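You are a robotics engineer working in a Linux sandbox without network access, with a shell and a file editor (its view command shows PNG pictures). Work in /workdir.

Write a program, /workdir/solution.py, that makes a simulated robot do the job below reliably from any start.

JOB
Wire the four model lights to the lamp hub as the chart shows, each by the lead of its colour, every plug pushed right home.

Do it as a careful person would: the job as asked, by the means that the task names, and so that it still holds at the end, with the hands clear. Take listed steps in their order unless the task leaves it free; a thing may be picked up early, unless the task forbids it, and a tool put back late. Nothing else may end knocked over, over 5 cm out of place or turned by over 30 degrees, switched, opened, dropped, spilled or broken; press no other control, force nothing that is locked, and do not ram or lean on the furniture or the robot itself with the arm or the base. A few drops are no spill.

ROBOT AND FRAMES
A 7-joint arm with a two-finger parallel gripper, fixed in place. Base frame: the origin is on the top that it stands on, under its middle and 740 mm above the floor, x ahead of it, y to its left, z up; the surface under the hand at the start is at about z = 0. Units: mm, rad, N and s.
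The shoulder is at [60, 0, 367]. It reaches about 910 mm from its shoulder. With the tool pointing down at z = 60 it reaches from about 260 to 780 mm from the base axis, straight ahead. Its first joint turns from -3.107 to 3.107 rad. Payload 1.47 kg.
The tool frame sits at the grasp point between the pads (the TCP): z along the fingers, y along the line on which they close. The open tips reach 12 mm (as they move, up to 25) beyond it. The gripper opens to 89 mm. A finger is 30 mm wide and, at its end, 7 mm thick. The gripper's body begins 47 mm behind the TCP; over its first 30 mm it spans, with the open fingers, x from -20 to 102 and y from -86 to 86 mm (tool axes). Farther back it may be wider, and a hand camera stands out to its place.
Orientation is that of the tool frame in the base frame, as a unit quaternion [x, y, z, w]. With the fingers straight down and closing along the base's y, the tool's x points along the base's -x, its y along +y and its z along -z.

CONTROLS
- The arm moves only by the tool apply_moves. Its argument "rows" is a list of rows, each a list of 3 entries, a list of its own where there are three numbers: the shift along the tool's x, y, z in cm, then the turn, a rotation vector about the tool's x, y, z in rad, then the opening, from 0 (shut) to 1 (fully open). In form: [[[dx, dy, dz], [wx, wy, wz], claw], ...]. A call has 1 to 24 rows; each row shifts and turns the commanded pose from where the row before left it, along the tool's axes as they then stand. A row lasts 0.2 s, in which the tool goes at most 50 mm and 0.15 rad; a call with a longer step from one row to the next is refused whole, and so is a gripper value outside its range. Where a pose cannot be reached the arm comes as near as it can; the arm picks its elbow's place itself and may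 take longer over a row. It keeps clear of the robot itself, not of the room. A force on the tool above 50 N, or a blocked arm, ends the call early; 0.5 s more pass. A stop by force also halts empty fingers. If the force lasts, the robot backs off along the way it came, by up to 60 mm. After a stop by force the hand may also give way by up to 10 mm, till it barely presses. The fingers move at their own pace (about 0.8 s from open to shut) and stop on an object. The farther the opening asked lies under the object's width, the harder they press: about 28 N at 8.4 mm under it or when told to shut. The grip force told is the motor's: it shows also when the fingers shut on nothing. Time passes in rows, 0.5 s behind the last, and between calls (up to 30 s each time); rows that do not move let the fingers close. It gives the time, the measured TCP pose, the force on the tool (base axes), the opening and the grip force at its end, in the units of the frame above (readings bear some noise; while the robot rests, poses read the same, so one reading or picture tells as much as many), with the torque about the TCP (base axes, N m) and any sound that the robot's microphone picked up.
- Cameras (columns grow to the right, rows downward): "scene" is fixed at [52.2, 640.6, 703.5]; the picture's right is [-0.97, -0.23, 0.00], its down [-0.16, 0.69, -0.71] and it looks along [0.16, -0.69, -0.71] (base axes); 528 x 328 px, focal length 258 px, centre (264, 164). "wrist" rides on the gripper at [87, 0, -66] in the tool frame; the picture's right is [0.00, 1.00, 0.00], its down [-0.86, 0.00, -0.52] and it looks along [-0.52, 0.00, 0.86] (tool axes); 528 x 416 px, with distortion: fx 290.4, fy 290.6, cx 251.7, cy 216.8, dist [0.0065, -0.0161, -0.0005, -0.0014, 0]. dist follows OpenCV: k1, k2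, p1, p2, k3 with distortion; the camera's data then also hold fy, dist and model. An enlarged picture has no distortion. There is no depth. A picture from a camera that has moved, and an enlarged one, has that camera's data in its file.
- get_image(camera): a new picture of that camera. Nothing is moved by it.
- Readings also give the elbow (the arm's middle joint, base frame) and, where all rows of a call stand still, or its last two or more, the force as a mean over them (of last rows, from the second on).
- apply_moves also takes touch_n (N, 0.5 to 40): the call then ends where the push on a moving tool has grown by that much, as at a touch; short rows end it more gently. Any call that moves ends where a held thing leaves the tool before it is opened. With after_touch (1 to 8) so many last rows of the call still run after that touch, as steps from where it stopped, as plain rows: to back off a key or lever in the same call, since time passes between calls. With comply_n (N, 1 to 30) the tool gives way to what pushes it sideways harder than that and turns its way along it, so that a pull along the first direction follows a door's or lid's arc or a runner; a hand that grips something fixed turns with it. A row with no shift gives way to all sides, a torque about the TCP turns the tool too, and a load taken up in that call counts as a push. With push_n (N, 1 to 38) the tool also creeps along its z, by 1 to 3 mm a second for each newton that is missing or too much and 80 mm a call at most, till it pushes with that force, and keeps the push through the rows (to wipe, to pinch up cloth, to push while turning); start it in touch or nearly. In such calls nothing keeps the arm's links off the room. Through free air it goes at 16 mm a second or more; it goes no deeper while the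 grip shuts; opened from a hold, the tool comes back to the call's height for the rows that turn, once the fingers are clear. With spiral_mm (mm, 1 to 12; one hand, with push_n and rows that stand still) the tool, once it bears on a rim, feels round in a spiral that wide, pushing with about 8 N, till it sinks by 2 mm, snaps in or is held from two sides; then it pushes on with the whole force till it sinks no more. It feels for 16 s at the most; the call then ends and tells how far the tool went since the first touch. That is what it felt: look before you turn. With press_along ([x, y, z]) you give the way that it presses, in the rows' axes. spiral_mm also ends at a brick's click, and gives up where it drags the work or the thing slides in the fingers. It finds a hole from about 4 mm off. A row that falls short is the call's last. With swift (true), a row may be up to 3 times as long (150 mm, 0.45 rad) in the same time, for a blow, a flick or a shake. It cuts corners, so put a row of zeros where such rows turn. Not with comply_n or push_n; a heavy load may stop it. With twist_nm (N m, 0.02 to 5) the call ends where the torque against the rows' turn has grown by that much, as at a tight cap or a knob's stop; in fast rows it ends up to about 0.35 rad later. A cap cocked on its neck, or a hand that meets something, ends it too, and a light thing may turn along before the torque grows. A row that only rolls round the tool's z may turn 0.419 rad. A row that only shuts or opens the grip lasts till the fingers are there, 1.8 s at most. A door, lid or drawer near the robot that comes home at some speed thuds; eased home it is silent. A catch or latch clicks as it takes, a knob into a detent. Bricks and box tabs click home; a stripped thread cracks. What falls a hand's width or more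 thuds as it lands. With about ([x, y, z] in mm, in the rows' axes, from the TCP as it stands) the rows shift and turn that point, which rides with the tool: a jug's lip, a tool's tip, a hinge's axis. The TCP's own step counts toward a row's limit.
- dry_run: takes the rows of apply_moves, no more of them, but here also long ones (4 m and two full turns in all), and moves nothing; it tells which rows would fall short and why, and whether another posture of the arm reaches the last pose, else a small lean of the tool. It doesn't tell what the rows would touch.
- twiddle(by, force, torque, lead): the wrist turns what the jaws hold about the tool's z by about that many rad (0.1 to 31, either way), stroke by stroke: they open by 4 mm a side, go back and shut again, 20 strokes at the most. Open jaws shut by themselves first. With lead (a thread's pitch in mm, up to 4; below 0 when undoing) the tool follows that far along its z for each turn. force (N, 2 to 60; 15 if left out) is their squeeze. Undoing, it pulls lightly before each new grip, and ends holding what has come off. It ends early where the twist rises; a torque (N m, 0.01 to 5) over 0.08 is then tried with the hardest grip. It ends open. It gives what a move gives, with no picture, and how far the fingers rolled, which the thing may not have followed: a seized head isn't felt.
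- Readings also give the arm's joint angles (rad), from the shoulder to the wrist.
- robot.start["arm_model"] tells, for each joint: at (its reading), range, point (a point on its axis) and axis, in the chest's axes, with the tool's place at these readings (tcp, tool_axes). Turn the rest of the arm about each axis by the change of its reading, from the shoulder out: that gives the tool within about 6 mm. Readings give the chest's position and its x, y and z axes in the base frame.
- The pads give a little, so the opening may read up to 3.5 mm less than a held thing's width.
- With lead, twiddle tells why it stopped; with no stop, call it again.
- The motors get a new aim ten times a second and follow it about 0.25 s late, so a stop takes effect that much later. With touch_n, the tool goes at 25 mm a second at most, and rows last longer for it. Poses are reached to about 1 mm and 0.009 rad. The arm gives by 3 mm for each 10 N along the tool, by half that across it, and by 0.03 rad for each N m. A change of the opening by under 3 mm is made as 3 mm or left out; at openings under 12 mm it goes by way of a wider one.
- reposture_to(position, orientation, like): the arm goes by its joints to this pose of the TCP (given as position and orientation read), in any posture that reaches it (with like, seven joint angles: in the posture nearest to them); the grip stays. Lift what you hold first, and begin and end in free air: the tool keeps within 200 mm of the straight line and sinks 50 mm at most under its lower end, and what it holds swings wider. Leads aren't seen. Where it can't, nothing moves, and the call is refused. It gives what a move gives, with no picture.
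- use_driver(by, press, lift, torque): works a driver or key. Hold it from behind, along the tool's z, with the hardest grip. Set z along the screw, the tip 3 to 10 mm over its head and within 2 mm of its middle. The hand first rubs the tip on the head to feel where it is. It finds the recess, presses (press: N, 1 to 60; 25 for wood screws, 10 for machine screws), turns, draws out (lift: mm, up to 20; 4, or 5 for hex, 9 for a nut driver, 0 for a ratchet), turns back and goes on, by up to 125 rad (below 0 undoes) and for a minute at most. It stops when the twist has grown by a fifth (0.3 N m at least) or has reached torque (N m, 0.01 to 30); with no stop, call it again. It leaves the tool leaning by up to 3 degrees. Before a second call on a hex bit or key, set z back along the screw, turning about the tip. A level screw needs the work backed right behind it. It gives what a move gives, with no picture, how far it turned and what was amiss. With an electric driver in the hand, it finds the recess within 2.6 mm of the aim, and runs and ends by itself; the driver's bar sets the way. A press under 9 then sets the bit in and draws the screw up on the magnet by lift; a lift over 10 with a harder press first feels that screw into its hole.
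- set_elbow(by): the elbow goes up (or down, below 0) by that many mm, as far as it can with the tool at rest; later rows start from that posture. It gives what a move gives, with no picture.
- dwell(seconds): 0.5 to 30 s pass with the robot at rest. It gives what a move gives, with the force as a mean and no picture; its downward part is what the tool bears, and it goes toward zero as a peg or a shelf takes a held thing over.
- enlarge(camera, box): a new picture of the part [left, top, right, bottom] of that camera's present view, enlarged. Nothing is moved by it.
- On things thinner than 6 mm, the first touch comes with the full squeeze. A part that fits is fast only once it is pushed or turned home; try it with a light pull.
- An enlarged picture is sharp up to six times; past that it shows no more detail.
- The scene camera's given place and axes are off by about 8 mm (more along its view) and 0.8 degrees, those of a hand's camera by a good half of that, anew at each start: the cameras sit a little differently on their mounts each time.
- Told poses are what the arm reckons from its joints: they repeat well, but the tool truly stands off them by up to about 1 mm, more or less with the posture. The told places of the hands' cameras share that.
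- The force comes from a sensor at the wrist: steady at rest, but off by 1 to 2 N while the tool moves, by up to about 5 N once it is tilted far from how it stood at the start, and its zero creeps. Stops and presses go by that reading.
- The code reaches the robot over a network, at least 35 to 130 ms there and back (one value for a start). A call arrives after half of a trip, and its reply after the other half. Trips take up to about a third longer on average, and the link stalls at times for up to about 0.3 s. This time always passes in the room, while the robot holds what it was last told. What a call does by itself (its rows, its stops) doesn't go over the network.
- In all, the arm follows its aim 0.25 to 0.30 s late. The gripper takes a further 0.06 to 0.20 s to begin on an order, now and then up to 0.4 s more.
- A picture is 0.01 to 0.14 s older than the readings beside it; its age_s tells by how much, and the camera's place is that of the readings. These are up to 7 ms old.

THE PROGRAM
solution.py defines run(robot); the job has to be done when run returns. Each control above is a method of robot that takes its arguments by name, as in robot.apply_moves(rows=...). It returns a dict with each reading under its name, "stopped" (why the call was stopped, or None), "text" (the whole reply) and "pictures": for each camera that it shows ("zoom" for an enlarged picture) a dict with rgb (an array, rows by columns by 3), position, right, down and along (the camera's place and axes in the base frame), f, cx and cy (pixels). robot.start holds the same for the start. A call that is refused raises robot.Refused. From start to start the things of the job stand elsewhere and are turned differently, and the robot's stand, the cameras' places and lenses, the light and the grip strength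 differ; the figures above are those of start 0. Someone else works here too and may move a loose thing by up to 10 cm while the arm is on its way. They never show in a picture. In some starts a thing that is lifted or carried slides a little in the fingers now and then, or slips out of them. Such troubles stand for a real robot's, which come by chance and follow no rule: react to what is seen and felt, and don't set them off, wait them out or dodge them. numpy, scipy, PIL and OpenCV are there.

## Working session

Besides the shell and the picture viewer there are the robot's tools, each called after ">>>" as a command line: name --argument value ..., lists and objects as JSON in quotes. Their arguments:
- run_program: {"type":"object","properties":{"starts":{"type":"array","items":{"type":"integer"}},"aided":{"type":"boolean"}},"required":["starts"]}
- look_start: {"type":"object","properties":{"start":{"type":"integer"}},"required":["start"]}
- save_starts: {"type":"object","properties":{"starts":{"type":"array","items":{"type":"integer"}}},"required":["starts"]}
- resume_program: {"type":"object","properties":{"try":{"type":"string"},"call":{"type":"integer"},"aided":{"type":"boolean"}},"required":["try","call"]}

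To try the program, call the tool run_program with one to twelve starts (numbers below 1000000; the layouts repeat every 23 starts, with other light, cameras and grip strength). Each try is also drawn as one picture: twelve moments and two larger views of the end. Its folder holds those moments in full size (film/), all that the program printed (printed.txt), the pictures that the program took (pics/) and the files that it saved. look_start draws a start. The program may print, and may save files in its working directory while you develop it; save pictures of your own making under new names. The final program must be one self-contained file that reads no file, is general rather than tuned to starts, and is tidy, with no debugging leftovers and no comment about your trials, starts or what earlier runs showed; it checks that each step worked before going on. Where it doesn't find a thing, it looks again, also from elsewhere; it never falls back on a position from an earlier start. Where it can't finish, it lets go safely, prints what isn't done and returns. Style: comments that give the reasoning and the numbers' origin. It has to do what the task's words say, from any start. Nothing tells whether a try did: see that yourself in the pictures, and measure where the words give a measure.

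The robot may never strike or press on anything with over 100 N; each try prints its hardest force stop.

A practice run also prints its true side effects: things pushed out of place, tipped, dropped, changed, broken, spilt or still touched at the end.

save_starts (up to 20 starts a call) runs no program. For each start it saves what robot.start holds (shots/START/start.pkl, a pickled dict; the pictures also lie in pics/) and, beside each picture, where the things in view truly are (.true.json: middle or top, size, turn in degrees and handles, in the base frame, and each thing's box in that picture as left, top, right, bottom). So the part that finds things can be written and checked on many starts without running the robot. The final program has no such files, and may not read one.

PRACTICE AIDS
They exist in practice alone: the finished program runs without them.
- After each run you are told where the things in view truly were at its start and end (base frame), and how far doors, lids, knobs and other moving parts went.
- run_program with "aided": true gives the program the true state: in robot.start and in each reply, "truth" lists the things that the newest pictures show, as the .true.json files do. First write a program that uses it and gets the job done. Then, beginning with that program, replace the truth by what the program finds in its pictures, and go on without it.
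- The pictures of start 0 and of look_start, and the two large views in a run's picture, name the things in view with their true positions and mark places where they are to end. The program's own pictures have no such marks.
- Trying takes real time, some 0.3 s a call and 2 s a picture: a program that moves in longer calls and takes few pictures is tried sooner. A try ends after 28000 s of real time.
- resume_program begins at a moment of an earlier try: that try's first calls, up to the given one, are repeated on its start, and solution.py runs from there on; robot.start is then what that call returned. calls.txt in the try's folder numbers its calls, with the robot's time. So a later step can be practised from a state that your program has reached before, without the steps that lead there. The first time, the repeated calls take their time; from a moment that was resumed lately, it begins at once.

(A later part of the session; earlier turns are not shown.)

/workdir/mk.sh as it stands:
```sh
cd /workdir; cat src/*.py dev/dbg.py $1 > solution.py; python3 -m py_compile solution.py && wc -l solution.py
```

```bash
cd /workdir && cat src/i_job.py
```

```text
# --------------------------------------------------------------------------
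# The job
# --------------------------------------------------------------------------

PUSH = 26.0          # a plug begins to slide in the fingers at about 27 N
LEDGE_PUSH = 40.0    # more than the stiffest plug takes, and short of the robot's stop at 50 N
TUG = 8.0            # a sure sign of a caught cord: the force reads up to 5 N off while the hand tilts
GIVE = 0.6           # mm that the arm and the pads yield for each newton
LYING_THERE = (0.5, 15, 15, 1, 0.005)    # a fit's spread for a plug whose height and lean are known
RIGID = (0.05, 3, 10, 0.005, 0.002)      # ... and for one whose distance and lean are known
# Places for a grip from above, behind the plug's front, with their costs: the less is gripped, the dearer.
GRIPS = {13: 0.0, 3: 0.3, 24: 0.3, -7: 0.8, 34: 0.8, 43: 1.8, -17: 2.2}

# A plug on the table: its pose, whether the hand can lean over it untouched, and its grips from above, the best first.
Loose = collections.namedtuple("Loose", "plug free grips")


def high_view(arm, target, yaw, lean):
    """A pose at the safe height from which the camera looks at the target."""
    near, far = (arm.viewpoint(target, distance, yaw, lean) for distance in (0, 1))
    return arm.viewpoint(target, (HIGH - near[2]) / (far[2] - near[2]), yaw, lean)


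def find_row(arm):
    """Look down on the table from several places until the hub and the lights beside it are seen."""
    for azimuth, radius in ((20, 500), (0, 450), (50, 500), (-30, 500), (85, 450), (-65, 450)):
        try:
            arm.fly(arm.viewpoint(radius * heading(azimuth * DEG), 600, (azimuth + 90) * DEG, CAMERA_TILT))
        except Trouble:
            continue
        picture = arm.look()
        arm.gains = grey_gains(picture.data["rgb"])
        picture = Picture(picture.data, arm.mount, arm.gains)
        ports = find_ports(picture)
        if ports is not None:
            square = np.cross(unit(ports[-1] - ports[0]), UP)
            counts = [len(find_lights(picture, side * square)) for side in (1, -1)]
            if counts[0] != counts[1]:
                yield ports.mean(0), square if counts[0] > counts[1] else -square


def survey(arm, hub, front):
    """Measure the sockets and the camera's mounting, and read the chart.
    Gives the bench, and for each port its lead's hue and the number of its light's socket."""
    yaw, right = bearing(front), np.cross(UP, front)
    for ahead in (20, 110, -40):      # from some places the hub mirrors a lamp
        arm.fly(high_view(arm, hub + ahead * front, yaw, CAMERA_TILT))
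        pictures = [arm.look()]
        ports, lights = find_ports(pictures[0]), find_lights(pictures[0], front)
        if ports is not None and len(lights) == len(ports):
            break
    else:
        raise Trouble("not all the sockets are in view")
    sockets = np.array([*sorted(ports, key=right.dot), *sorted(lights, key=right.dot)])
    labels = [arm.look(socket + 10 * front, 45) for socket in sockets[4:]]
    # Turns about two axes tell the camera's offset from the sockets' places, and near views its offset in depth.
    for turn, lean in ((0, 0), (50, 20), (0, -15), (-90, 5), (180, 31), (180, 55)):
        pose = high_view(arm, hub, yaw + turn * DEG, lean * DEG)
        if len(arm.chain.postures(pose)):
            arm.fly(pose)
            pictures.append(arm.look())
            near = arm.viewpoint(hub, 200, *pose[3:])
            if lean < 10 and arm.can_follow([near]):
                arm.go(near)
                pictures.append(arm.look())
    arm.mount, sockets = calibrate(pictures + labels, sockets, arm.mount)
    bench = Bench(sockets, heading(bearing(sockets[3] - sockets[0]) - np.pi / 2))
    names = [label_print(picture, socket, bench.front) for picture, socket in zip(labels, sockets[4:])]
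    arm.fly(arm.viewpoint(bench.spot(0, -170, 220), 430, yaw, -14 * DEG))
    hues, lights = read_chart(arm.look(bench.spot(np.array([-330, 330]), -160, 130)), bench.hub, bench.front, names)
    return bench, hues, 4 + lights


class Hand:
    """Takes, moves and inserts single plugs."""

    def __init__(self, arm, bench, hues):
        self.arm, self.bench, self.hues = arm, bench, hues
        self.aim_error = 0.0      # along the camera's view, as felt at the last sockets
        self.way_back = []        # poses that lead a held plug back to where it lay

    def holding(self):
        return self.arm.opening == 0 and self.arm.width > 4

    def carry(self, *waypoints, tug=TUG):
        """Move a held plug, slowly enough to stop at a tug if its cord catches."""
        for pose in waypoints:
            self.way_back.append(self.arm.pose)
            self.arm.go(pose, step=25, touch_n=tug)
            if not self.holding():
                raise Trouble("the plug slipped out of the fingers")

    def withdraw(self):
        """Part the fingers, draw back along them and rise toward the open middle of the table."""
        arm = self.arm
        arm.grip(STRADDLE)
        back = shifted(arm.pose, -30 * arm.axes[:, 2] + 10 * UP)
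        high = np.r_[at_height((back[:3] + self.bench.spot(0, 100)) / 2, HIGH), back[3], back[4] / 2]
        with contextlib.suppress(Trouble):
            arm.ease(back, shifted(back, 70 * UP), high)

    def give_up(self):
        """Put a held plug back where it lay, and get clear."""
        arm = self.arm
        if self.holding():
            for pose in [*self.way_back[:0:-1], shifted(self.way_back[0], 10 * UP)]:
                with contextlib.suppress(Trouble):
                    arm.ease(pose, tug=TUG)
            with contextlib.suppress(Trouble):
                arm.move(self.way_back[0], step=2, touch_n=3)
        if arm.tcp[2] < HIGH - 5:
            self.withdraw()

    # ---- from the table

    def approach(self, hue, plug, posture, flip, near_pose):
        """Come down on a plug and measure it from two places; `near_pose` gives the second from its pose.
        Gives the plug and the share of its outline that was seen."""
        arm, bench, views = self.arm, self.bench, []
        arm.grip(STRADDLE)
        arm.fly(high_over(beside(bench, plug, flip)), posture)
        for place in (lambda plug: beside(bench, plug, flip), near_pose):
            arm.go(place(plug))
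            picture = arm.look(middle_of(plug), 45)
            # Someone may have moved the lead while the arm was on its way.
            found = [p for p in spot_plugs(picture, hue, self.hues, middle_of(plug), 55)
                     if abs(wrapped(p[3] - plug[3])) < 0.5]
            if not found:
                raise Trouble("the plug is no longer where it was")
            guess = min(found, key=lambda p: np.linalg.norm(p[:2] - plug[:2]))
            guess[3] = plug[3] + wrapped(guess[3] - plug[3])
            plug, _ = fit_plug(picture, hue, guess, LYING_THERE)
            views.append((picture, middle_of(plug)))

        def misses(place):
            return np.concatenate([(view.project(place) - view.project(seen)) * view.scale(place)
                                   for view, seen in views])

        # A plug whose cord rests on something is tilted: from the side that looks like a turn, from above not.
        tilted, _ = fit_plug(views[0][0], hue, plug_at(views[0][1], *plug[3:]), (0.5, 15, 15, 0.002, 0.3))
        middle = least_squares(misses, middle_of(plug)).x
        plug, share = fit_plug(picture, hue, plug_at(middle, plug[3], tilted[4]), LYING_THERE)
        log("found", plug[:3].round(1), np.degrees(plug[3:]).round(1), round(share, 2), round(_, 2))
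        return plug, share

    def flat(self, plug):
        """The pose that a plug would have flat on the table."""
        return np.array([*plug[:2], self.bench.table + PLUG_HALF, plug[3], LYING])

    def move_plug(self, hue, plug, back, posture, flip, goal):
        """Take a plug from above, that far behind its front, and set it down in another pose."""
        arm = self.arm
        plug, share = self.approach(hue, plug, posture, flip, lambda p: shifted(from_above(p, flip), 70 * UP))
        if share < 0.25 or not -5 < plug[2] < 80:
            raise Trouble("the plug is not clearly seen")
        if plug[2] < self.flat(plug)[2] + 5:      # within the views' error, its front rests on the table
            plug[2] = self.flat(plug)[2]
        grasp = from_above(plug, flip, back)
        arm.move(shifted(grasp, 40 * UP), shifted(grasp, 15 * UP), step=8, touch_n=4)
        if arm.reply["stopped"] or not arm.move(grasp, step=3, touch_n=4) and arm.tcp[2] > grasp[2] + 3:
            raise Trouble("a finger came down on something")
        arm.grip(0)
        self.way_back = [arm.pose]
        if not 4 < arm.width < 14.5:      # the pin, the boot or the body, and no cord beside it
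            raise Trouble(f"the fingers shut to {arm.width:.1f} mm, not on a plug")
        down = from_above(goal, flip, back)
        self.carry(*way_to_move(self.bench, arm.pose, down), tug=4)
        self.way_back = [down]
        arm.move(shifted(down, -3 * UP), step=2, touch_n=2)
        self.withdraw()

    def drag(self, plug):
        """Draw a plug that lies too near the row for a grip into the open, with the shut fingertips on its back."""
        arm, bench = self.arm, self.bench
        posture, stroke = plan_stroke(arm.chain, bench, HEEL, middle_of(plug) + PLUG_HALF * UP - 4 * bench.front, 70, 0)
        log("drag", stroke and np.degrees(stroke[0][3]).round())
        if not stroke:
            raise Trouble("the fingers have no room at the plug")
        above, first, last = stroke
        arm.grip(0)
        arm.fly(high_over(first), posture)
        arm.go(above)
        arm.go(shifted(first, 10 * UP), step=8, touch_n=4)
        if not arm.move(shifted(first, -8 * UP), step=1, touch_n=2):
            with contextlib.suppress(Trouble):      # the tips sink once they slide off the plug
                arm.move(shifted(arm.pose, (last - first)[:3]), step=4, push_n=3)
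        arm.ease(shifted(arm.pose, 100 * UP))

    def take(self, hue, plug, posture, lean):
        """Grip a lying plug with the hand leaning over it; gives the hold."""
        arm = self.arm
        plug, share = self.approach(hue, plug, posture, 0, lambda p: leaning_over(p, lean, 41))
        height, tilt = plug[2] - self.flat(plug)[2], plug[4] - LYING
        tilt *= abs(tilt) > 3 * DEG      # less is within the error of the views
        # The arm's error differs between the two views, and may put a plainly level plug 8 mm off in height.
        allowed = 8 if share > 0.8 and not tilt else 4.5
        if share < 0.5 or abs(height) > allowed or not -30 * DEG < tilt < 12 * DEG:
            raise Trouble("the plug is not seen to lie on the table")
        lean = min(lean, plug[4] - 22 * DEG)      # a plug whose tail is up needs less
        if not arm.move(leaning_over(self.flat(plug), lean, 18), leaning_over(self.flat(plug), lean, 6),
                        step=8, touch_n=4):
            raise Trouble("a finger came down on something")
        # The table, felt with the heel, tells the plug's distance better than a picture does.
        if arm.move(leaning_over(self.flat(plug), lean, -7), step=0.8, touch_n=2):
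            raise Trouble("the table was not felt")
        table = (arm.tcp + arm.axes @ HEEL)[2]
        if table > self.bench.table + 2.6:      # the heel stands on a cord, and can grip above it
            table -= 2 * CORD_RADIUS
        arm.go(shifted(arm.pose, 1.0 * UP))
        arm.grip(0)
        self.way_back = [arm.pose]
        if not 10.5 < arm.width < 14.5:
            raise Trouble(f"the fingers shut to {arm.width:.1f} mm, not on a plug")
        # The fingers have centred the plug; it may have slid along between them.
        middle = arm.tcp + (plug[:3] - arm.tcp) @ heading(arm.yaw) * heading(arm.yaw)
        guess = np.r_[middle[:2], table + PLUG_HALF + max(BODY_LENGTH * np.sin(tilt), 0), arm.yaw, LYING + tilt]
        picture = arm.look(middle_of(guess), 28)
        plug, share = max((fit_plug(picture, hue, shifted(guess, slide * heading(arm.yaw)), RIGID)
                           for slide in (0, -5, 5)), key=lambda fit: fit[1])
        hold = hold_of(arm.pose, plug)
        log("hold", round(table, 1), arm.width, (tool_axes(guess).T @ (plug[:3] - guess[:3])).round(1), hold[0].round(1), np.degrees(hold[1]).round(1), round(share, 2))
        if share < 0.5 or not well_held(hold):
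            raise Trouble("the plug is badly held")
        return hold

    # ---- into the socket

    def hold_seen(self, picture, hue, held):
        """The hold as a picture shows it, and the share of the plug's outline that was seen."""
        plug, share = fit_plug(picture, hue, held, RIGID)
        if share < 0.6 or abs(plug[2] - held[2]) > 1.5:      # it may have slid in the fingers
            slid = fit_plug(picture, hue, held, (0.5, 1, 5, 0.01, 0.03), (8, 4, 2.5, 1.5, 1))
            log("SLID", round(share, 2), (tool_axes(held).T @ (slid[0][:3] - held[:3])).round(1), np.degrees(slid[0][4]).round(1), round(slid[1], 2))
            if slid[1] > share - 0.02:
                plug, share = slid
        return hold_of(self.arm.pose, plug), share

    def sight(self, hue, number, hold, yaw):
        """Come down toward a socket, measuring it and the held plug in the same pictures,
        so that the arm's and the camera's errors drop out.
        Gives the socket, the hold, and whether a cord is in the way."""
        arm, socket, sightings, covers, clearest = self.arm, self.bench.sockets[number], [], [], 0.0
        for height in (80, 45, 20):
            self.carry(pose_with(hold[0], socket + height * UP, yaw, -hold[1]))
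            held = np.r_[arm.tcp + arm.axes @ hold[0], arm.yaw, arm.pose[4] + hold[1]]
            picture = arm.look([socket, along_plug(held, -32)], 15)
            pixel = socket_pixel(picture, socket, number < 4, 6)
            if pixel is not None:
                sightings.append((picture, pixel))
            covers.append(cords_on(picture, socket, 8, self.hues))
            seen, share = self.hold_seen(picture, hue, held)
            log("held", (tool_axes(arm.pose) @ (seen[0] - hold[0]) @ tool_axes(held)).round(1), round(share, 2), round(picture.scale(held[:3]), 1))
            if share > max(clearest - 0.1, 0.35):      # low down, a cord may pass between the camera and the plug
                hold, clearest = seen, share
                if not well_held(hold):
                    raise Trouble("the plug has shifted in the fingers")
        if not clearest:
            raise Trouble("the held plug is not seen")

        def misses(place):      # a view is good to 0.15 mm; the survey, good to 1 mm, stands in for spoilt ones
            seen = [(view.project(place) - pixel) / view.scale(place) / 0.15 for view, pixel in sightings]
            return np.concatenate([*seen, place - socket])

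        found = least_squares(misses, socket).x
        log("sight", (found - socket).round(1), len(sightings))
< truncated lines 266-339 >
...())
            self.carry(*(pose_with(hold[0], errand.socket + CARRY * UP, angle, -hold[1]) for angle in (arm.yaw, yaw)))
            socket, hold, in_the_way = self.sight(hue, number, hold, yaw)
            if not in_the_way:
                return socket, hold, yaw
        raise Trouble("a cord is in the way at the socket")

    def insert(self, socket, hold, yaw):
        """Push a held plug into the socket under it; gives whether it snapped."""
        arm = self.arm
        # The hole takes the round pin from 1.3 mm off, and the picture is least sure along its view.
        for along, across in ((0, 0), (1.6, 0), (-1.6, 0), (3.2, 0), (-3.2, 0), (0.8, 1.5), (0.8, -1.5),
                              (-0.8, 1.5), (-0.8, -1.5), (4.8, 0), (-4.8, 0)):
            aim = socket + (self.aim_error + along) * heading(yaw) + across * heading(yaw + np.pi / 2)
            hover = pose_with(hold[0], aim + (PIN_LENGTH + 2.5) * UP, yaw, -hold[1])
            arm.go(shifted(arm.pose, max(hover[2] - arm.tcp[2], 0) * UP), hover, step=8)
            arm.go(hover)
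            entered, snapped = self.press(socket, PIN_LENGTH + 2.5, PUSH)
            if entered:
                self.aim_error += 0.6 * along
                return snapped
        raise Trouble("the pin did not find the hole")

    def see_home(self, hue, number, socket, hold, snapped):
        """Let go of a plug in a socket and look whether it is right home; if not, push it there.
        One that snapped and yet stands high has a cord caught under it, and is pulled out again."""
        arm = self.arm
        yaw, lean = arm.pose[3:]
        away = shifted(arm.pose, -45 * arm.axes[:, 2])
        for attempt in range(5):
            arm.grip(STRADDLE)
            with contextlib.suppress(Trouble):      # near full stretch the arm lags; the picture is good all the same
                arm.ease(away)
            picture = arm.look(socket + 15 * UP, 28)
            # The near half of the rim shows in the same picture, which takes the arm's error out of the gap.
            middle, clear = fit_rim(picture, socket, number < 4, yaw + np.arange(-100, 101, 4) * DEG, 2)
            socket = middle if clear > 0.6 else socket
            plug, share = fit_standing(picture, hue, socket, yaw)
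            gap = plug[2] - socket[2]
            log("seated", (plug[:3] - socket).round(1), round(share, 2), snapped)
            if share < 0.5 and not snapped:
                raise Trouble("the plug does not stand in the socket")
            # The gap is seen to about 0.3 mm; in doubt, the plug is pushed once more.
            if gap < (1.0 if attempt else 0.5) or snapped and share < 0.55:
                return
            if attempt in (2, 3) and not snapped:
                # Flat on the ledge round the boot, the tips can push harder than a grip holds.
                ledge = pose_with(TIP_MIDDLE, plug[:3] + (BODY_LENGTH + 3) * UP, yaw, 0)
                arm.go(shifted(ledge, 20 * (UP + heading(yaw))), ledge, step=10, touch_n=4)
                arm.grip(2 * BOOT_RADII[0] + 0.5)
                _, snapped = self.press(socket, min(gap, PIN_LENGTH - 5) + 3, LEDGE_PUSH)
                continue
            # A plug that was held aslant jams; let go of, it stands straight, and can be gripped anew.
            grasp = pose_with(hold[0], plug[:3] + (TOE_CLEAR - toe_height(hold)) * UP, yaw, lean)
            if not arm.move(grasp, step=10, touch_n=5):
                continue
            arm.grip(0)
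            if attempt == 4 or snapped and attempt:
                break
            snapped |= self.press(socket, gap, PUSH)[1]
        arm.move(shifted(arm.pose, 30 * UP), step=3)
        raise Trouble("the plug would not go home")


def end_name(lead, number):
    return f"lead {lead + 1}'s plug for {'the hub' if number == lead else 'its light'}"


class Wiring:
    """Keeps track of the eight ends, and finds a plug for each."""

    def __init__(self, arm, bench, hues, lights):
        self.arm, self.bench, self.hues, self.lights = arm, bench, hues, lights
        self.hand = Hand(arm, bench, hues)
        self.standing = bench.standing
        self.home = set()      # the sockets in which a plug was seen to be right home
        self.goals = collections.defaultdict(list)      # for each socket, the poses to which its plug has been moved
        # One lead is finished before the next is begun, so that the loose one lies on top of the others;
        # the inner lights go first, so that no finished lead lies over a light's empty socket.
        leads = np.argsort(np.linalg.norm(bench.sockets[lights] - bench.hub, axis=1))
        self.ends = [(lead, number) for lead in leads for number in (lead, lights[lead])]

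    def views(self, ahead):
        """Pictures of the table from high up: from the middle, and as long as more are asked for, from the sides."""
        arm, bench = self.arm, self.bench
        for across, shift, turn in ((0, 0, 0), (0, -90, 0), (150, 0, -60), (-150, 0, 60), (0, -90, 180)):
            try:
                arm.fly(high_view(arm, bench.spot(across, ahead + shift, SOCKET_Z),
                                  bearing(bench.front) + turn * DEG, CAMERA_TILT))
            except Trouble:
                continue
            arm.grip(FULL_OPENING)      # out of the picture's middle
            yield arm.look()

    def loose_plugs(self, picture, lead):
        """The lying plugs of a lead, each confirmed in an enlarged picture."""
        bench, hue, found = self.bench, self.hues[lead], []
        wanted = sum(n not in self.standing for n in (lead, self.lights[lead]))
        for guess in spot_plugs(picture, hue, self.hues, bench.spot(0, 100, PLUG_HALF), 450):
            middle = middle_of(guess)
            ray, bodies = unit(middle - picture.eye), bench.sockets[list(self.standing)] + 15 * UP
            seated = (np.linalg.norm(np.cross(ray, bodies - picture.eye), axis=1) < 16).any()
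            if seated or bench.ahead(middle) < -CHART_BEHIND or len(found) == wanted:
                continue
            close = self.arm.look(middle, 55)
            raised = picture.on_plane(picture.project(middle), middle + SOCKET_Z * UP)
            if bench.on_base(raised):      # it has been dragged on to the hub or a light
                guess = shifted(guess, raised - middle)
            plug, share = fit_plug(close, hue, guess, (3, 15, 15, 1, 0.1))
            if share > 0.5:
                crowding = np.array([self.crowding(close, plug, lead, back) for back in GRIPS])
                room = np.array([bench.hand_clearance(from_above(plug, 0, back)[None])[0] for back in GRIPS])
                costs = list(GRIPS.values()) + 20 * crowding + risk_cost(shortfall(room, 8))
                grips = [back for cost, back in sorted(zip(costs, GRIPS)) if cost < UNSAFE]
                found.append(Loose(plug, self.crowding(close, plug, lead, 24) < 0.02, grips))
                log("loose", plug[:3].round(), np.degrees(plug[3:]).round(), round(share, 2), found[-1].free, costs.round(1))
        return found

    def crowding(self, picture, plug, lead, back):
        """The share of the fingers' place, that far behind a plug's front, on which other things of a lead lie."""
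        place = plane_grid(along_plug(plug, -back) - 3 * UP, 16, 21, 1, heading(plug[3]), heading(plug[3] + np.pi / 2))
        colours = picture.sample(picture.project(place))
        layers = [lead_layer(colours, hue) > 0.15 for hue in self.hues]
        layers[lead][7:-7] = False      # the plug itself, seen from aslant
        return np.any(layers, 0).mean()

    def covered(self, picture, lead):
        """The points of the table, in front of the row, on which a lead lies."""
        bench = self.bench
        grid = plane_grid(bench.spot(0, TABLE_AHEAD / 2, 3), 420, TABLE_AHEAD / 2, 2, bench.right, bench.front)
        return grid[picture.sample(picture.project(grid), lead_layer(picture.rgb, self.hues[lead])) > 0.08]

    def litter(self, picture, plug, lead):
        """The points where something lies, except for the end that is about to be moved."""
        points = [self.covered(picture, n) for n in range(len(self.hues))]
        points[lead] = points[lead][np.linalg.norm(points[lead] - along_plug(plug, -45), axis=1) > 60]
        return np.vstack([self.bench.sockets, *points])

    def fetch(self, lead, number, attempt):
        """Get a plug of the lead into the hand; gives the errand and the hold.
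        Every other attempt moves the plug first, each time by another grip."""
        chain, bench, hand, hue = self.arm.chain, self.bench, self.hand, self.hues[lead]
        tether = [bench.sockets[n] for n in (lead, self.lights[lead]) if n in self.standing]
        for moves in range(4):
            for picture in self.views(110):
                found = self.loose_plugs(picture, lead)
                if found:
                    break
            else:
                raise Trouble("no loose plug of the lead is in view")
            # The end near the row goes first: left for later, the cord would push it against the hub.
            found.sort(key=lambda loose: bench.ahead(loose.plug) + 100 * (not loose.free) + 1000 * (not loose.grips))
            if attempt // 2 % 2:
                found.reverse()
            errands = [Errand(bench.sockets[number], (tether or [other.plug[:3]])[0], bool(tether))
                       for other in found[::-1]]
            plans = [(*plan_taking(chain, bench, hand.flat(loose.plug), errand), loose.plug, errand)
                     for loose, errand in zip(found[:moves + 1], errands) if loose.free or moves > 1]
            cost, posture, lean, plug, errand = min(plans, key=lambda plan: plan[0], default=(UNSAFE,) * 5)
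            log("plan", np.array([p[0] for p in plans]).round(1), round(lean / DEG) if cost < UNSAFE else None)
            if cost < 6 + 2 * moves and (moves or attempt % 2 == 0):      # less choosy after each move
                return errand, hand.take(hue, hand.flat(plug), posture, lean)
            plug, _, grips = found[0]
            if grips:
                back, litter = grips[attempt // 2 % len(grips)], self.litter(picture, plug, lead)
                posture, flip, goal = plan_moving(chain, bench, plug, back, litter, errands[0], self.goals[number])
                self.goals[number].append(goal)
                hand.move_plug(hue, plug, back, posture, flip, goal)
            else:
                hand.drag(plug)
        raise Trouble("the plug does not stay where the hand can lean over it")

    def clear_socket(self, number, reach):
        """If cords lie within `reach` of a socket's middle, brush them off an edge, which then holds them."""
        bench, socket = self.bench, self.bench.sockets[number]
        for picture in itertools.islice(self.views(40), 1):
            close = self.arm.look(socket, 45)
            log("port", cords_on(close, socket, 12, self.hues).round(2)) if cords_on(close, socket, 12, self.hues).max() > 0 else None
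            if cords_on(close, socket, reach, self.hues).max() > 0.04:
                near = cords_on(close, socket + 15 * bench.front, 30, self.hues) > 0.005
                loose = [lead for lead in np.flatnonzero(near) if not {lead, self.lights[lead]} <= self.standing]
                if number < 4 and not loose:      # behind the row a loose plug would be out of reach
                    self.hand.brush(socket, 75, -40, 0)
                else:
                    # The cords are stiff enough to push their plugs, which must not go over the table's edge.
                    # Leaning to the front keeps the hand's body away from the lights' models.
                    foremost = max([0, *(bench.ahead(self.covered(picture, lead)).max(initial=0) for lead in loose)])
                    self.hand.brush(socket, -11, np.clip(TABLE_AHEAD - foremost, 22, 74), -20 * DEG)

    def plug_in(self, lead, number, attempt):
        """One attempt at one end of a lead."""
        hand, hue = self.hand, self.hues[lead]
        self.clear_socket(number, 12 if attempt < 2 else 18)      # a cord close by can hide the socket, too
        socket, hold, yaw = hand.bring(hue, number, *self.fetch(lead, number, attempt))
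        snapped = hand.insert(socket, hold, yaw)
        self.standing.add(number)
        hand.see_home(hue, number, socket, hold, snapped)
        self.home.add(number)
        hand.withdraw()

    def check(self):
        """Forget the sockets in which no view shows a plug of the right colour."""
        unseen = set(self.standing)
        for _ in self.views(20):
            for lead, number in self.ends:
                if number in unseen:
                    body = self.bench.sockets[number] + plane_grid(15 * UP, 3, 8, 1, self.bench.right, UP)
                    picture = self.arm.look(body, 30)
                    seen = np.mean(lead_layer(picture.sample(picture.project(body)), self.hues[lead]) > 0.15)
                    log("check", number, round(seen, 2))
                    if seen > 0.35:      # a side face takes on the tint of the wood
                        unseen.discard(number)
            if not unseen:
                return
        self.standing -= unseen
        self.home -= unseen

    def wire(self):
        """Gives the ends that are not done.  One that fails four times waits till the others are out of its way."""
        for first in (0, 4, 8):
            for (lead, number), attempt in itertools.product(self.ends, range(first, first + 4)):
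                if number not in self.standing:
                    checkpoint(self, lead, number)
                    try:
                        self.plug_in(lead, number, attempt)
                    except (Trouble, self.arm.robot.Refused, ValueError) as trouble:      # the last: nothing to fit
                        log("TROUBLE", lead, number, trouble)
                        print(f"Setback with {end_name(lead, number)}: {trouble}.")
                        self.arm.look()  # dbg
                        self.hand.give_up()
                        if number in self.standing:
                            self.check()
            self.check()
            if len(self.standing) == len(self.ends):
                break
        return [end for end in self.ends if end[1] not in self.home]


def run(robot):
    arm = Arm(robot)
    for hub, front in find_row(arm):
        try:
            bench, hues, lights = survey(arm, hub, front)
        except (Trouble, ValueError) as trouble:
            print(f"Looking again: {trouble}.")
            continue
        save(arm, bench, hues, lights)
        undone = Wiring(arm, bench, hues, lights).wire()
        for end in undone:
            print(f"Not done: {end_name(*end)} is not home.")
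        if not undone:
            print("Done: all eight plugs are home.")
        return
    print("Not done: nothing is wired, as the hub, the lights and the chart were not all made out.")
```

```bash
cd /workdir && sed -n 262,342p src/i_job.py && cp -r src dev/src_v9 && sh mk.sh
```

```text
            return np.concatenate([*seen, place - socket])

        found = least_squares(misses, socket).x
        log("sight", (found - socket).round(1), len(sightings))
        log("covers", np.array(covers).T.round(2).tolist()) if np.max(covers) > 0.05 else None
        # Another lead's cord that only passes in front of the socket shifts with the view.
        cover = np.where(np.equal(self.hues, hue), covers[-1], np.min(covers[1:], 0))
        return found, hold, cover.max() > 0.1

    def brush(self, socket, start, end, lean):
        """With the shut fingers, push the cords off a socket; the stroke's ends lie that far in front of it."""
        arm, bench = self.arm, self.bench
        posture, stroke = plan_stroke(arm.chain, bench, TOE, socket + 1.2 * UP + start * bench.front, end - start, lean)
        log("brush", start, end, stroke and np.degrees(stroke[0][3]).round())
        if stroke:
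            arm.grip(0)
            arm.fly(high_over(stroke[1]), posture)
            arm.go(stroke[0])
            arm.move(*stroke[1:], step=10, touch_n=4)
            arm.ease(shifted(arm.pose, 100 * UP))

    def press(self, socket, travel, most):
        """Push straight down until a plug snaps home, `travel` mm from here, with at most about `most` N.
        Gives whether the pin is in the hole, and whether it snapped.

        Under load the arm gives sideways, by half as much as upward, and would jam the pin:
        so every step also steers against the side force and the tilt.
        A stiff plug is also twisted to and fro, which eases its friction."""
        arm = self.arm
        trace = []  # dbg
        rest, start, straight = arm.force, arm.tcp, arm.axes
        force, shifts, tilts = np.zeros((3, 3))
        twist, stalls, aim, touched, snapped, entered = 0.0, 0, travel, None, False, True
        for _ in range(45):
            turn = (np.copysign(4 * DEG, -twist) - twist) * (force[2] > 16 and not snapped) * UP
            shift = (GIVE * at_height(force, 0) * (force[2] > 1.5) + np.cross(turn, arm.tcp - socket)
                     - min(2, GIVE * (most - force[2])) * UP)
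            tilt = 0.7 * rotation_vector(straight @ arm.axes.T)
            arm.nudge(shift, tilt + turn)
            if arm.reply["stopped"]:      # the robot has backed off by itself
                return entered, snapped or "snap" in arm.reply["text"]
            shifts, tilts, twist = shifts + shift, tilts + tilt, twist + turn[2]
            straight = Rotation.from_rotvec(turn).as_matrix() @ straight
            force, gap = arm.force - rest, travel + (arm.tcp - start)[2]
            stalls += force[2] > most - 3 or gap - GIVE * force[2] > aim - 0.3
            aim = min(aim, gap - GIVE * force[2])
            trace.append("%.1f:%.0f/%.0f%s" % (gap, force[2], np.hypot(*force[:2]), "S" * ("snap" in arm.reply["text"])))  # dbg
            if touched is None and force[2] > 2:
                touched = gap
            if force[2] > 13 and gap > PIN_LENGTH - 2 and touched - gap < 1.3:      # the pin stands on the rim
                entered = False
            if not entered or snapped and (force[2] > 20 or gap < -1.5) or stalls > 7 or gap < -5:
                break
            snapped |= "snap" in arm.reply["text"]      # that may be a millimetre short of home, so the push goes on
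        log("press", *trace)
        snapped |= "snap" in arm.reply["text"]
        # Unload, or the arm would jump when the fingers part.
        limit = GIVE * np.abs(force) + 2
        arm.nudge(np.clip(arm.tcp - start - shifts, -limit, limit), np.clip(-tilts, -0.08, 0.08))
        return entered, snapped

    def bring(self, hue, number, errand, hold):
        """Bring a held plug over a socket on which no cord lies; gives the socket, the hold and the yaw."""
        arm, bench = self.arm, self.bench
        costs, _, yaws = plan_insertion(arm.chain, bench, arm.joints[None], arm.pose, hold, errand)
        yaws = yaws[costs < UNSAFE]
        for yaw in yaws[:6]:
            way = way_to_socket(bench, arm.pose, hold, errand, yaw)
            if arm.can_follow(way):
                break
            log("dry run refused", np.degrees(yaw).round())
        else:
            raise Trouble("no safe way to the socket was found")
        log("insert", costs[0].round(2), np.degrees([arm.yaw, yaw, bearing(errand.other - errand.socket)]).round())
        self.carry(*way[:-1])
        # When the hand turns, the plug's own cord swings aside, and the camera sees past the others.
        for yaw in [yaw, *widest_yaws(arm.chain, bench, arm.joints, arm.pose, hold, errand.socket)]:
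            log("yaw", np.degrees(yaw).round())
            self.carry(*(pose_with(hold[0], errand.socket + CARRY * UP, angle, -hold[1]) for angle in (arm.yaw, yaw)))
            socket, hold, in_the_way = self.sight(hue, number, hold, yaw)
            if not in_the_way:
1730 solution.py
```

>>> run_program --starts '[81,79,88,71,73,89,90,91,94,95,96,97]'

```text
start 81: the program ran to its end; ended at 1062 s after 605 calls; force stops 0; side effects: none; picture: runs/056_start81/film.png
truly, at the start (base frame, mm): blue lead middle [419.0, 72.0, 2.0]; blue plug middle [552.0, 92.0, 7.0], turned 159.0 degrees; blue plug middle [543.0, 44.0, 7.0], turned 80.0 degrees; red lead middle [358.0, 166.0, 2.0]; red plug middle [492.0, 181.0, 7.0], turned 4.0 degrees; red plug middle [481.0, 133.0, 7.0], turned -103.0 degrees; yellow lead middle [778.0, 53.0, 2.0]; yellow plug middle [648.0, 88.0, 7.0], turned 174.0 degrees; yellow plug middle [652.0, 40.0, 7.0], turned 23.0 degrees; green lead middle [689.0, 112.0, 3.0]; green plug middle [576.0, 184.0, 7.0], turned 92.0 degrees; green plug middle [565.0, 137.0, 7.0], turned -102.0 degrees
truly, at the end (base frame, mm): blue lead middle [708.0, -89.0, 71.0]; blue plug middle [860.0, -55.0, 42.0], turned -31.0 degrees; blue plug middle [580.0, -55.0, 42.0], turned 35.0 degrees; red lead middle [614.0, -103.0, 49.0]; red plug middle [745.0, -55.0, 42.0], turned -87.0 degrees; red plug middle [500.0, -55.0, 42.0], turned 139.0 degrees; yellow lead middle [509.0, -42.0, 66.0]; yellow plug middle [375.0, -55.0, 42.0], turned 105.0 degrees; yellow plug middle [619.0, -55.0, 42.0], turned 170.0 degrees; green lead middle [446.0, -52.0, 85.0]; green plug middle [260.0, -54.0, 42.0], turned 69.0 degrees; green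 plug middle [540.0, -55.0, 42.0], turned 100.0 degrees; wiring chart middle [565.0, -261.0, 133.0], turned 180.0 degrees
Done: all eight plugs are home.

start 79: the program ran to its end; ended at 1387 s after 696 calls; force stops 0; side effects: none; picture: runs/056_start79/film.png
truly, at the start (base frame, mm): blue lead middle [252.0, -16.0, 2.0]; blue plug middle [374.0, 28.0, 7.0], turned 136.0 degrees; blue plug middle [383.0, -20.0, 7.0], turned -127.0 degrees; red lead middle [276.0, 152.0, 2.0]; red plug middle [406.0, 115.0, 7.0], turned -117.0 degrees; red plug middle [378.0, 76.0, 7.0], turned -112.0 degrees; yellow lead middle [569.0, 73.0, 6.0]; yellow plug middle [443.0, 41.0, 7.0], turned -155.0 degrees; yellow plug middle [468.0, -1.0, 7.0], turned 13.0 degrees; green lead middle [635.0, 64.0, 2.0]; green plug middle [512.0, 118.0, 7.0], turned 26.0 degrees; green plug middle [508.0, 69.0, 7.0], turned 133.0 degrees; wiring chart middle [459.0, -313.0, 133.0], turned 179.0 degrees
truly, at the end (base frame, mm): blue lead middle [624.0, -144.0, 76.0]; blue plug middle [760.0, -105.0, 42.0], turned 9.0 degrees; blue plug middle [480.0, -105.0, 42.0], turned -90.0 degrees; red lead middle [522.0, -163.0, 65.0]; red plug middle [400.0, -105.0, 42.0], turned 139.0 degrees; red plug middle [645.0, -106.0, 42.0], turned -97.0 degrees; yellow lead middle [394.0, -156.0, 57.0]; yellow plug middle [520.0, -105.0, 42.0], turned -136.0 degrees; yellow plug middle [275.0, -105.0, 42.0], turned 80.0 degrees; green lead middle [294.0, -144.0, 77.0]; green plug middle [440.0, -105.0, 42.0], turned 99.0 degrees; green plug middle [160.0, -105.0, 42.0], turned 115.0 degrees; wiring chart middle [459.0, -313.0, 133.0], turned 179.0 degrees
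Setback with lead 3's plug for the hub: no safe way to the socket was found.
Done: all eight plugs are home.

start 88: the program ran to its end; ended at 1261 s after 669 calls; force stops 0; side effects: none; picture: runs/056_start88/film.png
truly, at the start (base frame, mm): blue lead middle [255.0, 274.0, 2.0]; blue plug middle [340.0, 378.0, 7.0], turned -159.0 degrees; blue plug middle [365.0, 336.0, 7.0], turned 122.0 degrees; red lead middle [164.0, 309.0, 2.0]; red plug middle [231.0, 426.0, 7.0], turned 58.0 degrees; red plug middle [263.0, 390.0, 7.0], turned -49.0 degrees; yellow lead middle [511.0, 501.0, 2.0]; yellow plug middle [392.0, 436.0, 7.0], turned -142.0 degrees; yellow plug middle [428.0, 403.0, 7.0], turned 66.0 degrees; green lead middle [458.0, 615.0, 2.0]; green plug middle [348.0, 537.0, 7.0], turned 146.0 degrees; green plug middle [388.0, 509.0, 7.0], turned 163.0 degrees; wiring chart middle [595.0, 160.0, 133.0], turned -136.0 degrees
truly, at the end (base frame, mm): blue lead middle [614.0, 408.0, 69.0]; blue plug middle [683.0, 534.0, 42.0], turned 11.0 degrees; blue plug middle [484.0, 336.0, 42.0], turned -55.0 degrees; red lead middle [545.0, 321.0, 52.0]; red plug middle [601.0, 452.0, 42.0], turned -36.0 degrees; red plug middle [428.0, 279.0, 42.0], turned -175.0 degrees; yellow lead middle [472.0, 248.0, 54.0]; yellow plug middle [340.0, 191.0, 42.0], turned 145.0 degrees; yellow plug middle [513.0, 364.0, 42.0], turned -99.0 degrees; green lead middle [399.0, 199.0, 75.0]; green plug middle [258.0, 110.0, 42.0], turned 128.0 degrees; green plug middle [456.0, 307.0, 42.0], turned 4.0 degrees; wiring chart middle [595.0, 160.0, 133.0], turned -136.0 degrees
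Done: all eight plugs are home.

start 71: the program ran to its end; ended at 1251 s after 666 calls; force stops 0; side effects: none; picture: runs/056_start71/film.png
truly, at the start (base frame, mm): blue lead middle [402.0, 9.0, 2.0]; blue plug middle [537.0, 22.0, 7.0], turned 156.0 degrees; blue plug middle [525.0, -25.0, 7.0], turned 78.0 degrees; red lead middle [355.0, 81.0, 2.0]; red plug middle [485.0, 119.0, 7.0], turned 15.0 degrees; red plug middle [482.0, 71.0, 7.0], turned -93.0 degrees; yellow lead middle [727.0, -9.0, 2.0]; yellow plug middle [604.0, 32.0, 7.0], turned -151.0 degrees; yellow plug middle [596.0, -16.0, 7.0], turned 5.0 degrees; green lead middle [746.0, 154.0, 2.0]; green plug middle [613.0, 132.0, 7.0], turned -162.0 degrees; green plug middle [637.0, 89.0, 7.0], turned 106.0 degrees
truly, at the end (base frame, mm): blue lead middle [721.0, -124.0, 65.0]; blue plug middle [860.0, -105.0, 42.0], turned 54.0 degrees; blue plug middle [580.0, -105.0, 42.0], turned -90.0 degrees; red lead middle [617.0, -164.0, 56.0]; red plug middle [745.0, -106.0, 42.0], turned -86.0 degrees; red plug middle [500.0, -105.0, 42.0], turned 140.0 degrees; yellow lead middle [508.0, -153.0, 64.0]; yellow plug middle [375.0, -105.0, 42.0], turned 100.0 degrees; yellow plug middle [620.0, -105.0, 42.0], turned -140.0 degrees; green lead middle [420.0, -140.0, 77.0]; green plug middle [260.0, -105.0, 42.0], turned 67.0 degrees; green plug middle [540.0, -105.0, 42.0], turned -40.0 degrees; wiring chart middle [572.0, -308.0, 133.0], turned -180.0 degrees
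Done: all eight plugs are home.

start 73: the program ran to its end; ended at 1254 s after 643 calls; force stops 0; side effects: none; picture: runs/056_start73/film.png
truly, at the start (base frame, mm): blue lead middle [271.0, -11.0, 2.0]; blue plug middle [393.0, 33.0, 7.0], turned 130.0 degrees; blue plug middle [401.0, -15.0, 7.0], turned -134.0 degrees; red lead middle [332.0, 58.0, 2.0]; red plug middle [448.0, 116.0, 7.0], turned 67.0 degrees; red plug middle [462.0, 70.0, 7.0], turned -86.0 degrees; yellow lead middle [697.0, -10.0, 2.0]; yellow plug middle [564.0, 10.0, 7.0], turned -71.0 degrees; yellow plug middle [573.0, -38.0, 7.0], turned 28.0 degrees; green lead middle [589.0, 43.0, 2.0]; green plug middle [498.0, 23.0, 7.0], turned 156.0 degrees; green plug middle [485.0, -24.0, 7.0], turned 89.0 degrees
truly, at the end (base frame, mm): blue lead middle [619.0, -149.0, 80.0]; blue plug middle [760.0, -105.0, 42.0], turned -81.0 degrees; blue plug middle [480.0, -105.0, 42.0], turned -90.0 degrees; red lead middle [511.0, -150.0, 66.0]; red plug middle [645.0, -105.0, 42.0], turned -110.0 degrees; red plug middle [400.0, -105.0, 42.0], turned 136.0 degrees; yellow lead middle [410.0, -155.0, 50.0]; yellow plug middle [275.0, -105.0, 42.0], turned 84.0 degrees; yellow plug middle [520.0, -105.0, 42.0], turned -144.0 degrees; green lead middle [315.0, -165.0, 65.0]; green plug middle [440.0, -105.0, 42.0], turned 89.0 degrees; green plug middle [160.0, -105.0, 42.0], turned 30.0 degrees; wiring chart middle [460.0, -319.0, 133.0], turned 180.0 degrees
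Done: all eight plugs are home.

start 89: the program ran to its end; ended at 2214 s after 1223 calls; force stops 1, the hardest at 50 N; side effects: none; picture: runs/056_start89/film.png
truly, at the start (base frame, mm): blue lead middle [293.0, 288.0, 2.0]; blue plug middle [357.0, 407.0, 7.0], turned -148.0 degrees; blue plug middle [390.0, 370.0, 7.0], turned 134.0 degrees; red lead middle [116.0, 270.0, 2.0]; red plug middle [209.0, 368.0, 7.0], turned 44.0 degrees; red plug middle [231.0, 324.0, 7.0], turned -63.0 degrees; yellow lead middle [553.0, 521.0, 2.0]; yellow plug middle [429.0, 467.0, 7.0], turned -147.0 degrees; yellow plug middle [462.0, 431.0, 7.0], turned 61.0 degrees; green lead middle [502.0, 577.0, 2.0]; green plug middle [373.0, 539.0, 7.0], turned 126.0 degrees; green plug middle [401.0, 500.0, 7.0], turned 144.0 degrees; wiring chart middle [605.0, 165.0, 133.0], turned -133.0 degrees; pencil middle [198.0, -127.0, 4.0], turned -115.0 degrees
truly, at the end (base frame, mm): blue lead middle [602.0, 409.0, 75.0]; blue plug middle [682.0, 534.0, 42.0], turned 11.0 degrees; blue plug middle [484.0, 336.0, 42.0], turned -65.0 degrees; red lead middle [542.0, 342.0, 48.0]; red plug middle [428.0, 280.0, 42.0], turned -175.0 degrees; red plug middle [601.0, 453.0, 42.0], turned -39.0 degrees; yellow lead middle [463.0, 272.0, 45.0]; yellow plug middle [513.0, 365.0, 42.0], turned -95.0 degrees; yellow plug middle [339.0, 191.0, 42.0], turned 155.0 degrees; green lead middle [344.0, 206.0, 53.0]; green plug middle [456.0, 308.0, 42.0], turned 154.0 degrees; green plug middle [258.0, 109.0, 43.0], turned 21.0 degrees; wiring chart middle [605.0, 165.0, 133.0], turned -133.0 degrees
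Setback with lead 3's plug for the hub: a cord is in the way at the socket.
Setback with lead 3's plug for its light: the plug is not seen to lie on the table.
Setback with lead 3's plug for its light: the fingers shut to 0.0 mm, not on a plug.
Setback with lead 3's plug for its light: the fingers shut to 18.0 mm, not on a plug.
Setback with lead 3's plug for its light: the fingers shut to 17.7 mm, not on a plug.
Setback with lead 2's plug for the hub: a cord is in the way at the socket.
Setback with lead 3's plug for its light: the plug is not seen to lie on the table.
Setback with lead 3's plug for its light: the plug is not seen to lie on the table.
Setback with lead 3's plug for its light: the plug is not seen to lie on the table.
Setback with lead 3's plug for its light: the plug is not seen to lie on the table.
Setback with lead 3's plug for its light: the plug is not seen to lie on the table.
Done: all eight plugs are home.

start 90: the program ran to its end; ended at 1207 s after 661 calls; force stops 0; side effects: none; picture: runs/056_start90/film.png
truly, at the start (base frame, mm): blue lead middle [254.0, 29.0, 2.0]; blue plug middle [371.0, 83.0, 7.0], turned 144.0 degrees; blue plug middle [384.0, 36.0, 7.0], turned -112.0 degrees; red lead middle [389.0, 134.0, 2.0]; red plug middle [524.0, 134.0, 7.0], turned -2.0 degrees; red plug middle [508.0, 88.0, 7.0], turned -109.0 degrees; yellow lead middle [754.0, 59.0, 2.0]; yellow plug middle [622.0, 83.0, 7.0], turned 179.0 degrees; yellow plug middle [629.0, 35.0, 7.0], turned 27.0 degrees; green lead middle [720.0, 137.0, 2.0]; green plug middle [587.0, 160.0, 7.0], turned 100.0 degrees; green plug middle [595.0, 112.0, 7.0], turned 118.0 degrees; wiring chart middle [482.0, -257.0, 133.0], turned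 179.0 degrees
truly, at the end (base frame, mm): blue lead middle [676.0, -90.0, 75.0]; blue plug middle [810.0, -55.0, 42.0], turned 30.0 degrees; blue plug middle [530.0, -55.0, 42.0], turned -86.0 degrees; red lead middle [559.0, -106.0, 56.0]; red plug middle [695.0, -55.0, 42.0], turned -110.0 degrees; red plug middle [450.0, -55.0, 42.0], turned 140.0 degrees; yellow lead middle [457.0, -105.0, 50.0]; yellow plug middle [325.0, -55.0, 42.0], turned 104.0 degrees; yellow plug middle [570.0, -55.0, 42.0], turned -145.0 degrees; green lead middle [348.0, -104.0, 65.0]; green plug middle [210.0, -56.0, 42.0], turned 60.0 degrees; green plug middle [490.0, -55.0, 42.0], turned 97.0 degrees; wiring chart middle [482.0, -257.0, 133.0], turned 179.0 degrees
Done: all eight plugs are home.

start 91: the program ran to its end; ended at 1290 s after 696 calls; force stops 0; side effects: none; picture: runs/056_start91/film.png
truly, at the start (base frame, mm): blue lead middle [405.0, -7.0, 2.0]; blue plug middle [539.0, 12.0, 7.0], turned 159.0 degrees; blue plug middle [529.0, -35.0, 7.0], turned 80.0 degrees; red lead middle [318.0, 129.0, 2.0]; red plug middle [451.0, 103.0, 7.0], turned -27.0 degrees; red plug middle [426.0, 61.0, 7.0], turned -118.0 degrees; yellow lead middle [755.0, -14.0, 2.0]; yellow plug middle [626.0, 27.0, 7.0], turned 171.0 degrees; yellow plug middle [628.0, -22.0, 7.0], turned 20.0 degrees; green lead middle [708.0, 134.0, 2.0]; green plug middle [573.0, 137.0, 7.0], turned 109.0 degrees; green plug middle [588.0, 90.0, 7.0], turned 126.0 degrees; wiring chart middle [553.0, -306.0, 133.0], turned -179.0 degrees
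truly, at the end (base frame, mm): blue lead middle [728.0, -142.0, 77.0]; blue plug middle [580.0, -105.0, 42.0], turned -100.0 degrees; blue plug middle [860.0, -105.0, 42.0], turned -40.0 degrees; red lead middle [611.0, -164.0, 66.0]; red plug middle [745.0, -105.0, 42.0], turned -94.0 degrees; red plug middle [500.0, -105.0, 42.0], turned 137.0 degrees; yellow lead middle [503.0, -154.0, 57.0]; yellow plug middle [375.0, -105.0, 42.0], turned 10.0 degrees; yellow plug middle [620.0, -105.0, 42.0], turned -174.0 degrees; green lead middle [418.0, -138.0, 82.0]; green plug middle [260.0, -105.0, 42.0], turned 70.0 degrees; green plug middle [540.0, -105.0, 42.0], turned -40.0 degrees; wiring chart middle [553.0, -306.0, 133.0], turned -179.0 degrees
Setback with lead 1's plug for the hub: a move was stopped in row 6: the force on the tool changed by as much as was asked.
Done: all eight plugs are home.

start 94: the program ran to its end; ended at 1083 s after 595 calls; force stops 0; side effects: none; picture: runs/056_start94/film.png
truly, at the start (base frame, mm): blue lead middle [402.0, 9.0, 2.0]; blue plug middle [537.0, 22.0, 7.0], turned 156.0 degrees; blue plug middle [525.0, -25.0, 7.0], turned 78.0 degrees; red lead middle [355.0, 81.0, 2.0]; red plug middle [485.0, 119.0, 7.0], turned 15.0 degrees; red plug middle [482.0, 71.0, 7.0], turned -93.0 degrees; yellow lead middle [727.0, -9.0, 2.0]; yellow plug middle [604.0, 32.0, 7.0], turned -151.0 degrees; yellow plug middle [596.0, -16.0, 7.0], turned 5.0 degrees; green lead middle [746.0, 154.0, 2.0]; green plug middle [613.0, 132.0, 7.0], turned -162.0 degrees; green plug middle [637.0, 89.0, 7.0], turned 106.0 degrees; wiring chart middle [572.0, -308.0, 133.0], turned -180.0 degrees
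truly, at the end (base frame, mm): blue lead middle [725.0, -135.0, 63.0]; blue plug middle [860.0, -106.0, 42.0], turned -44.0 degrees; blue plug middle [580.0, -105.0, 42.0], turned 40.0 degrees; red lead middle [613.0, -158.0, 52.0]; red plug middle [745.0, -105.0, 42.0], turned -90.0 degrees; red plug middle [500.0, -105.0, 42.0], turned 140.0 degrees; yellow lead middle [503.0, -153.0, 63.0]; yellow plug middle [375.0, -105.0, 42.0], turned 103.0 degrees; yellow plug middle [620.0, -105.0, 42.0], turned 160.0 degrees; green lead middle [397.0, -145.0, 77.0]; green plug middle [260.0, -106.0, 42.0], turned -20.0 degrees; green plug middle [540.0, -105.0, 42.0], turned 90.0 degrees; wiring chart middle [572.0, -308.0, 133.0], turned -180.0 degrees
Done: all eight plugs are home.

start 95: the program ran to its end; ended at 1282 s after 718 calls; force stops 0; side effects: none; picture: runs/056_start95/film.png
truly, at the start (base frame, mm): blue lead middle [246.0, 294.0, 4.0]; blue plug middle [338.0, 390.0, 7.0], turned 27.0 degrees; blue plug middle [357.0, 345.0, 7.0], turned 68.0 degrees; red lead middle [209.0, 197.0, 2.0]; red plug middle [254.0, 324.0, 7.0], turned 68.0 degrees; red plug middle [292.0, 293.0, 7.0], turned 55.0 degrees; yellow lead middle [501.0, 519.0, 2.0]; yellow plug middle [398.0, 433.0, 7.0], turned 15.0 degrees; yellow plug middle [439.0, 408.0, 7.0], turned 76.0 degrees; green lead middle [519.0, 574.0, 4.0]; green plug middle [389.0, 552.0, 7.0], turned 148.0 degrees; green plug middle [409.0, 508.0, 7.0], turned -169.0 degrees; wiring chart middle [621.0, 171.0, 133.0], turned -135.0 degrees
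truly, at the end (base frame, mm): blue lead middle [632.0, 407.0, 61.0]; blue plug middle [683.0, 534.0, 42.0], turned 18.0 degrees; blue plug middle [484.0, 336.0, 42.0], turned -52.0 degrees; red lead middle [537.0, 317.0, 47.0]; red plug middle [428.0, 279.0, 42.0], turned -171.0 degrees; red plug middle [601.0, 452.0, 42.0], turned -32.0 degrees; yellow lead middle [463.0, 249.0, 59.0]; yellow plug middle [340.0, 191.0, 42.0], turned 155.0 degrees; yellow plug middle [513.0, 364.0, 42.0], turned -126.0 degrees; green lead middle [389.0, 217.0, 65.0]; green plug middle [258.0, 109.0, 42.0], turned 119.0 degrees; green plug middle [456.0, 308.0, 42.0], turned 5.0 degrees; wiring chart middle [621.0, 171.0, 133.0], turned -135.0 degrees
Setback with lead 4's plug for the hub: no safe way to the socket was found.
Done: all eight plugs are home.

start 96: the program ran to its end; ended at 1186 s after 638 calls; force stops 0; side effects: none; picture: runs/056_start96/film.png
truly, at the start (base frame, mm): blue lead middle [271.0, -11.0, 2.0]; blue plug middle [393.0, 33.0, 7.0], turned 130.0 degrees; blue plug middle [401.0, -15.0, 7.0], turned -134.0 degrees; red lead middle [332.0, 58.0, 2.0]; red plug middle [448.0, 116.0, 7.0], turned 67.0 degrees; red plug middle [462.0, 70.0, 7.0], turned -86.0 degrees; yellow lead middle [697.0, -10.0, 2.0]; yellow plug middle [564.0, 10.0, 7.0], turned -71.0 degrees; yellow plug middle [573.0, -38.0, 7.0], turned 28.0 degrees; green lead middle [589.0, 43.0, 2.0]; green plug middle [498.0, 23.0, 7.0], turned 156.0 degrees; green plug middle [485.0, -24.0, 7.0], turned 89.0 degrees
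truly, at the end (base frame, mm): blue lead middle [619.0, -149.0, 80.0]; blue plug middle [760.0, -105.0, 42.0], turned -76.0 degrees; blue plug middle [480.0, -105.0, 42.0], turned -93.0 degrees; red lead middle [511.0, -151.0, 65.0]; red plug middle [645.0, -105.0, 42.0], turned -106.0 degrees; red plug middle [400.0, -105.0, 42.0], turned 141.0 degrees; yellow lead middle [409.0, -157.0, 50.0]; yellow plug middle [275.0, -105.0, 42.0], turned 81.0 degrees; yellow plug middle [520.0, -105.0, 42.0], turned -140.0 degrees; green lead middle [314.0, -166.0, 65.0]; green plug middle [440.0, -105.0, 42.0], turned 90.0 degrees; green plug middle [160.0, -105.0, 42.0], turned 27.0 degrees; wiring chart middle [460.0, -319.0, 133.0], turned 180.0 degrees
Done: all eight plugs are home.

start 97: the program ran to its end; ended at 1210 s after 637 calls; force stops 0; side effects: none; picture: runs/056_start97/film.png
truly, at the start (base frame, mm): blue lead middle [247.0, 49.0, 2.0]; blue plug middle [375.0, 6.0, 7.0], turned -29.0 degrees; blue plug middle [345.0, -32.0, 7.0], turned -16.0 degrees; red lead middle [335.0, -10.0, 4.0]; red plug middle [441.0, 62.0, 7.0], turned 33.0 degrees; red plug middle [461.0, 18.0, 7.0], turned 43.0 degrees; yellow lead middle [677.0, -16.0, 2.0]; yellow plug middle [545.0, 11.0, 7.0], turned 178.0 degrees; yellow plug middle [552.0, -37.0, 7.0], turned 26.0 degrees; green lead middle [687.0, 125.0, 2.0]; green plug middle [553.0, 109.0, 7.0], turned 117.0 degrees; green plug middle [575.0, 65.0, 7.0], turned 135.0 degrees
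truly, at the end (base frame, mm): blue lead middle [630.0, -129.0, 70.0]; blue plug middle [480.0, -105.0, 42.0], turned 40.0 degrees; blue plug middle [760.0, -105.0, 42.0], turned 104.0 degrees; red lead middle [511.0, -154.0, 62.0]; red plug middle [645.0, -105.0, 42.0], turned -110.0 degrees; red plug middle [400.0, -105.0, 42.0], turned 144.0 degrees; yellow lead middle [426.0, -149.0, 70.0]; yellow plug middle [520.0, -105.0, 42.0], turned -145.0 degrees; yellow plug middle [275.0, -105.0, 42.0], turned 160.0 degrees; green lead middle [294.0, -150.0, 63.0]; green plug middle [160.0, -105.0, 42.0], turned 16.0 degrees; green plug middle [440.0, -105.0, 42.0], turned 86.0 degrees; wiring chart middle [439.0, -307.0, 133.0], turned 180.0 degrees
Done: all eight plugs are home.
```

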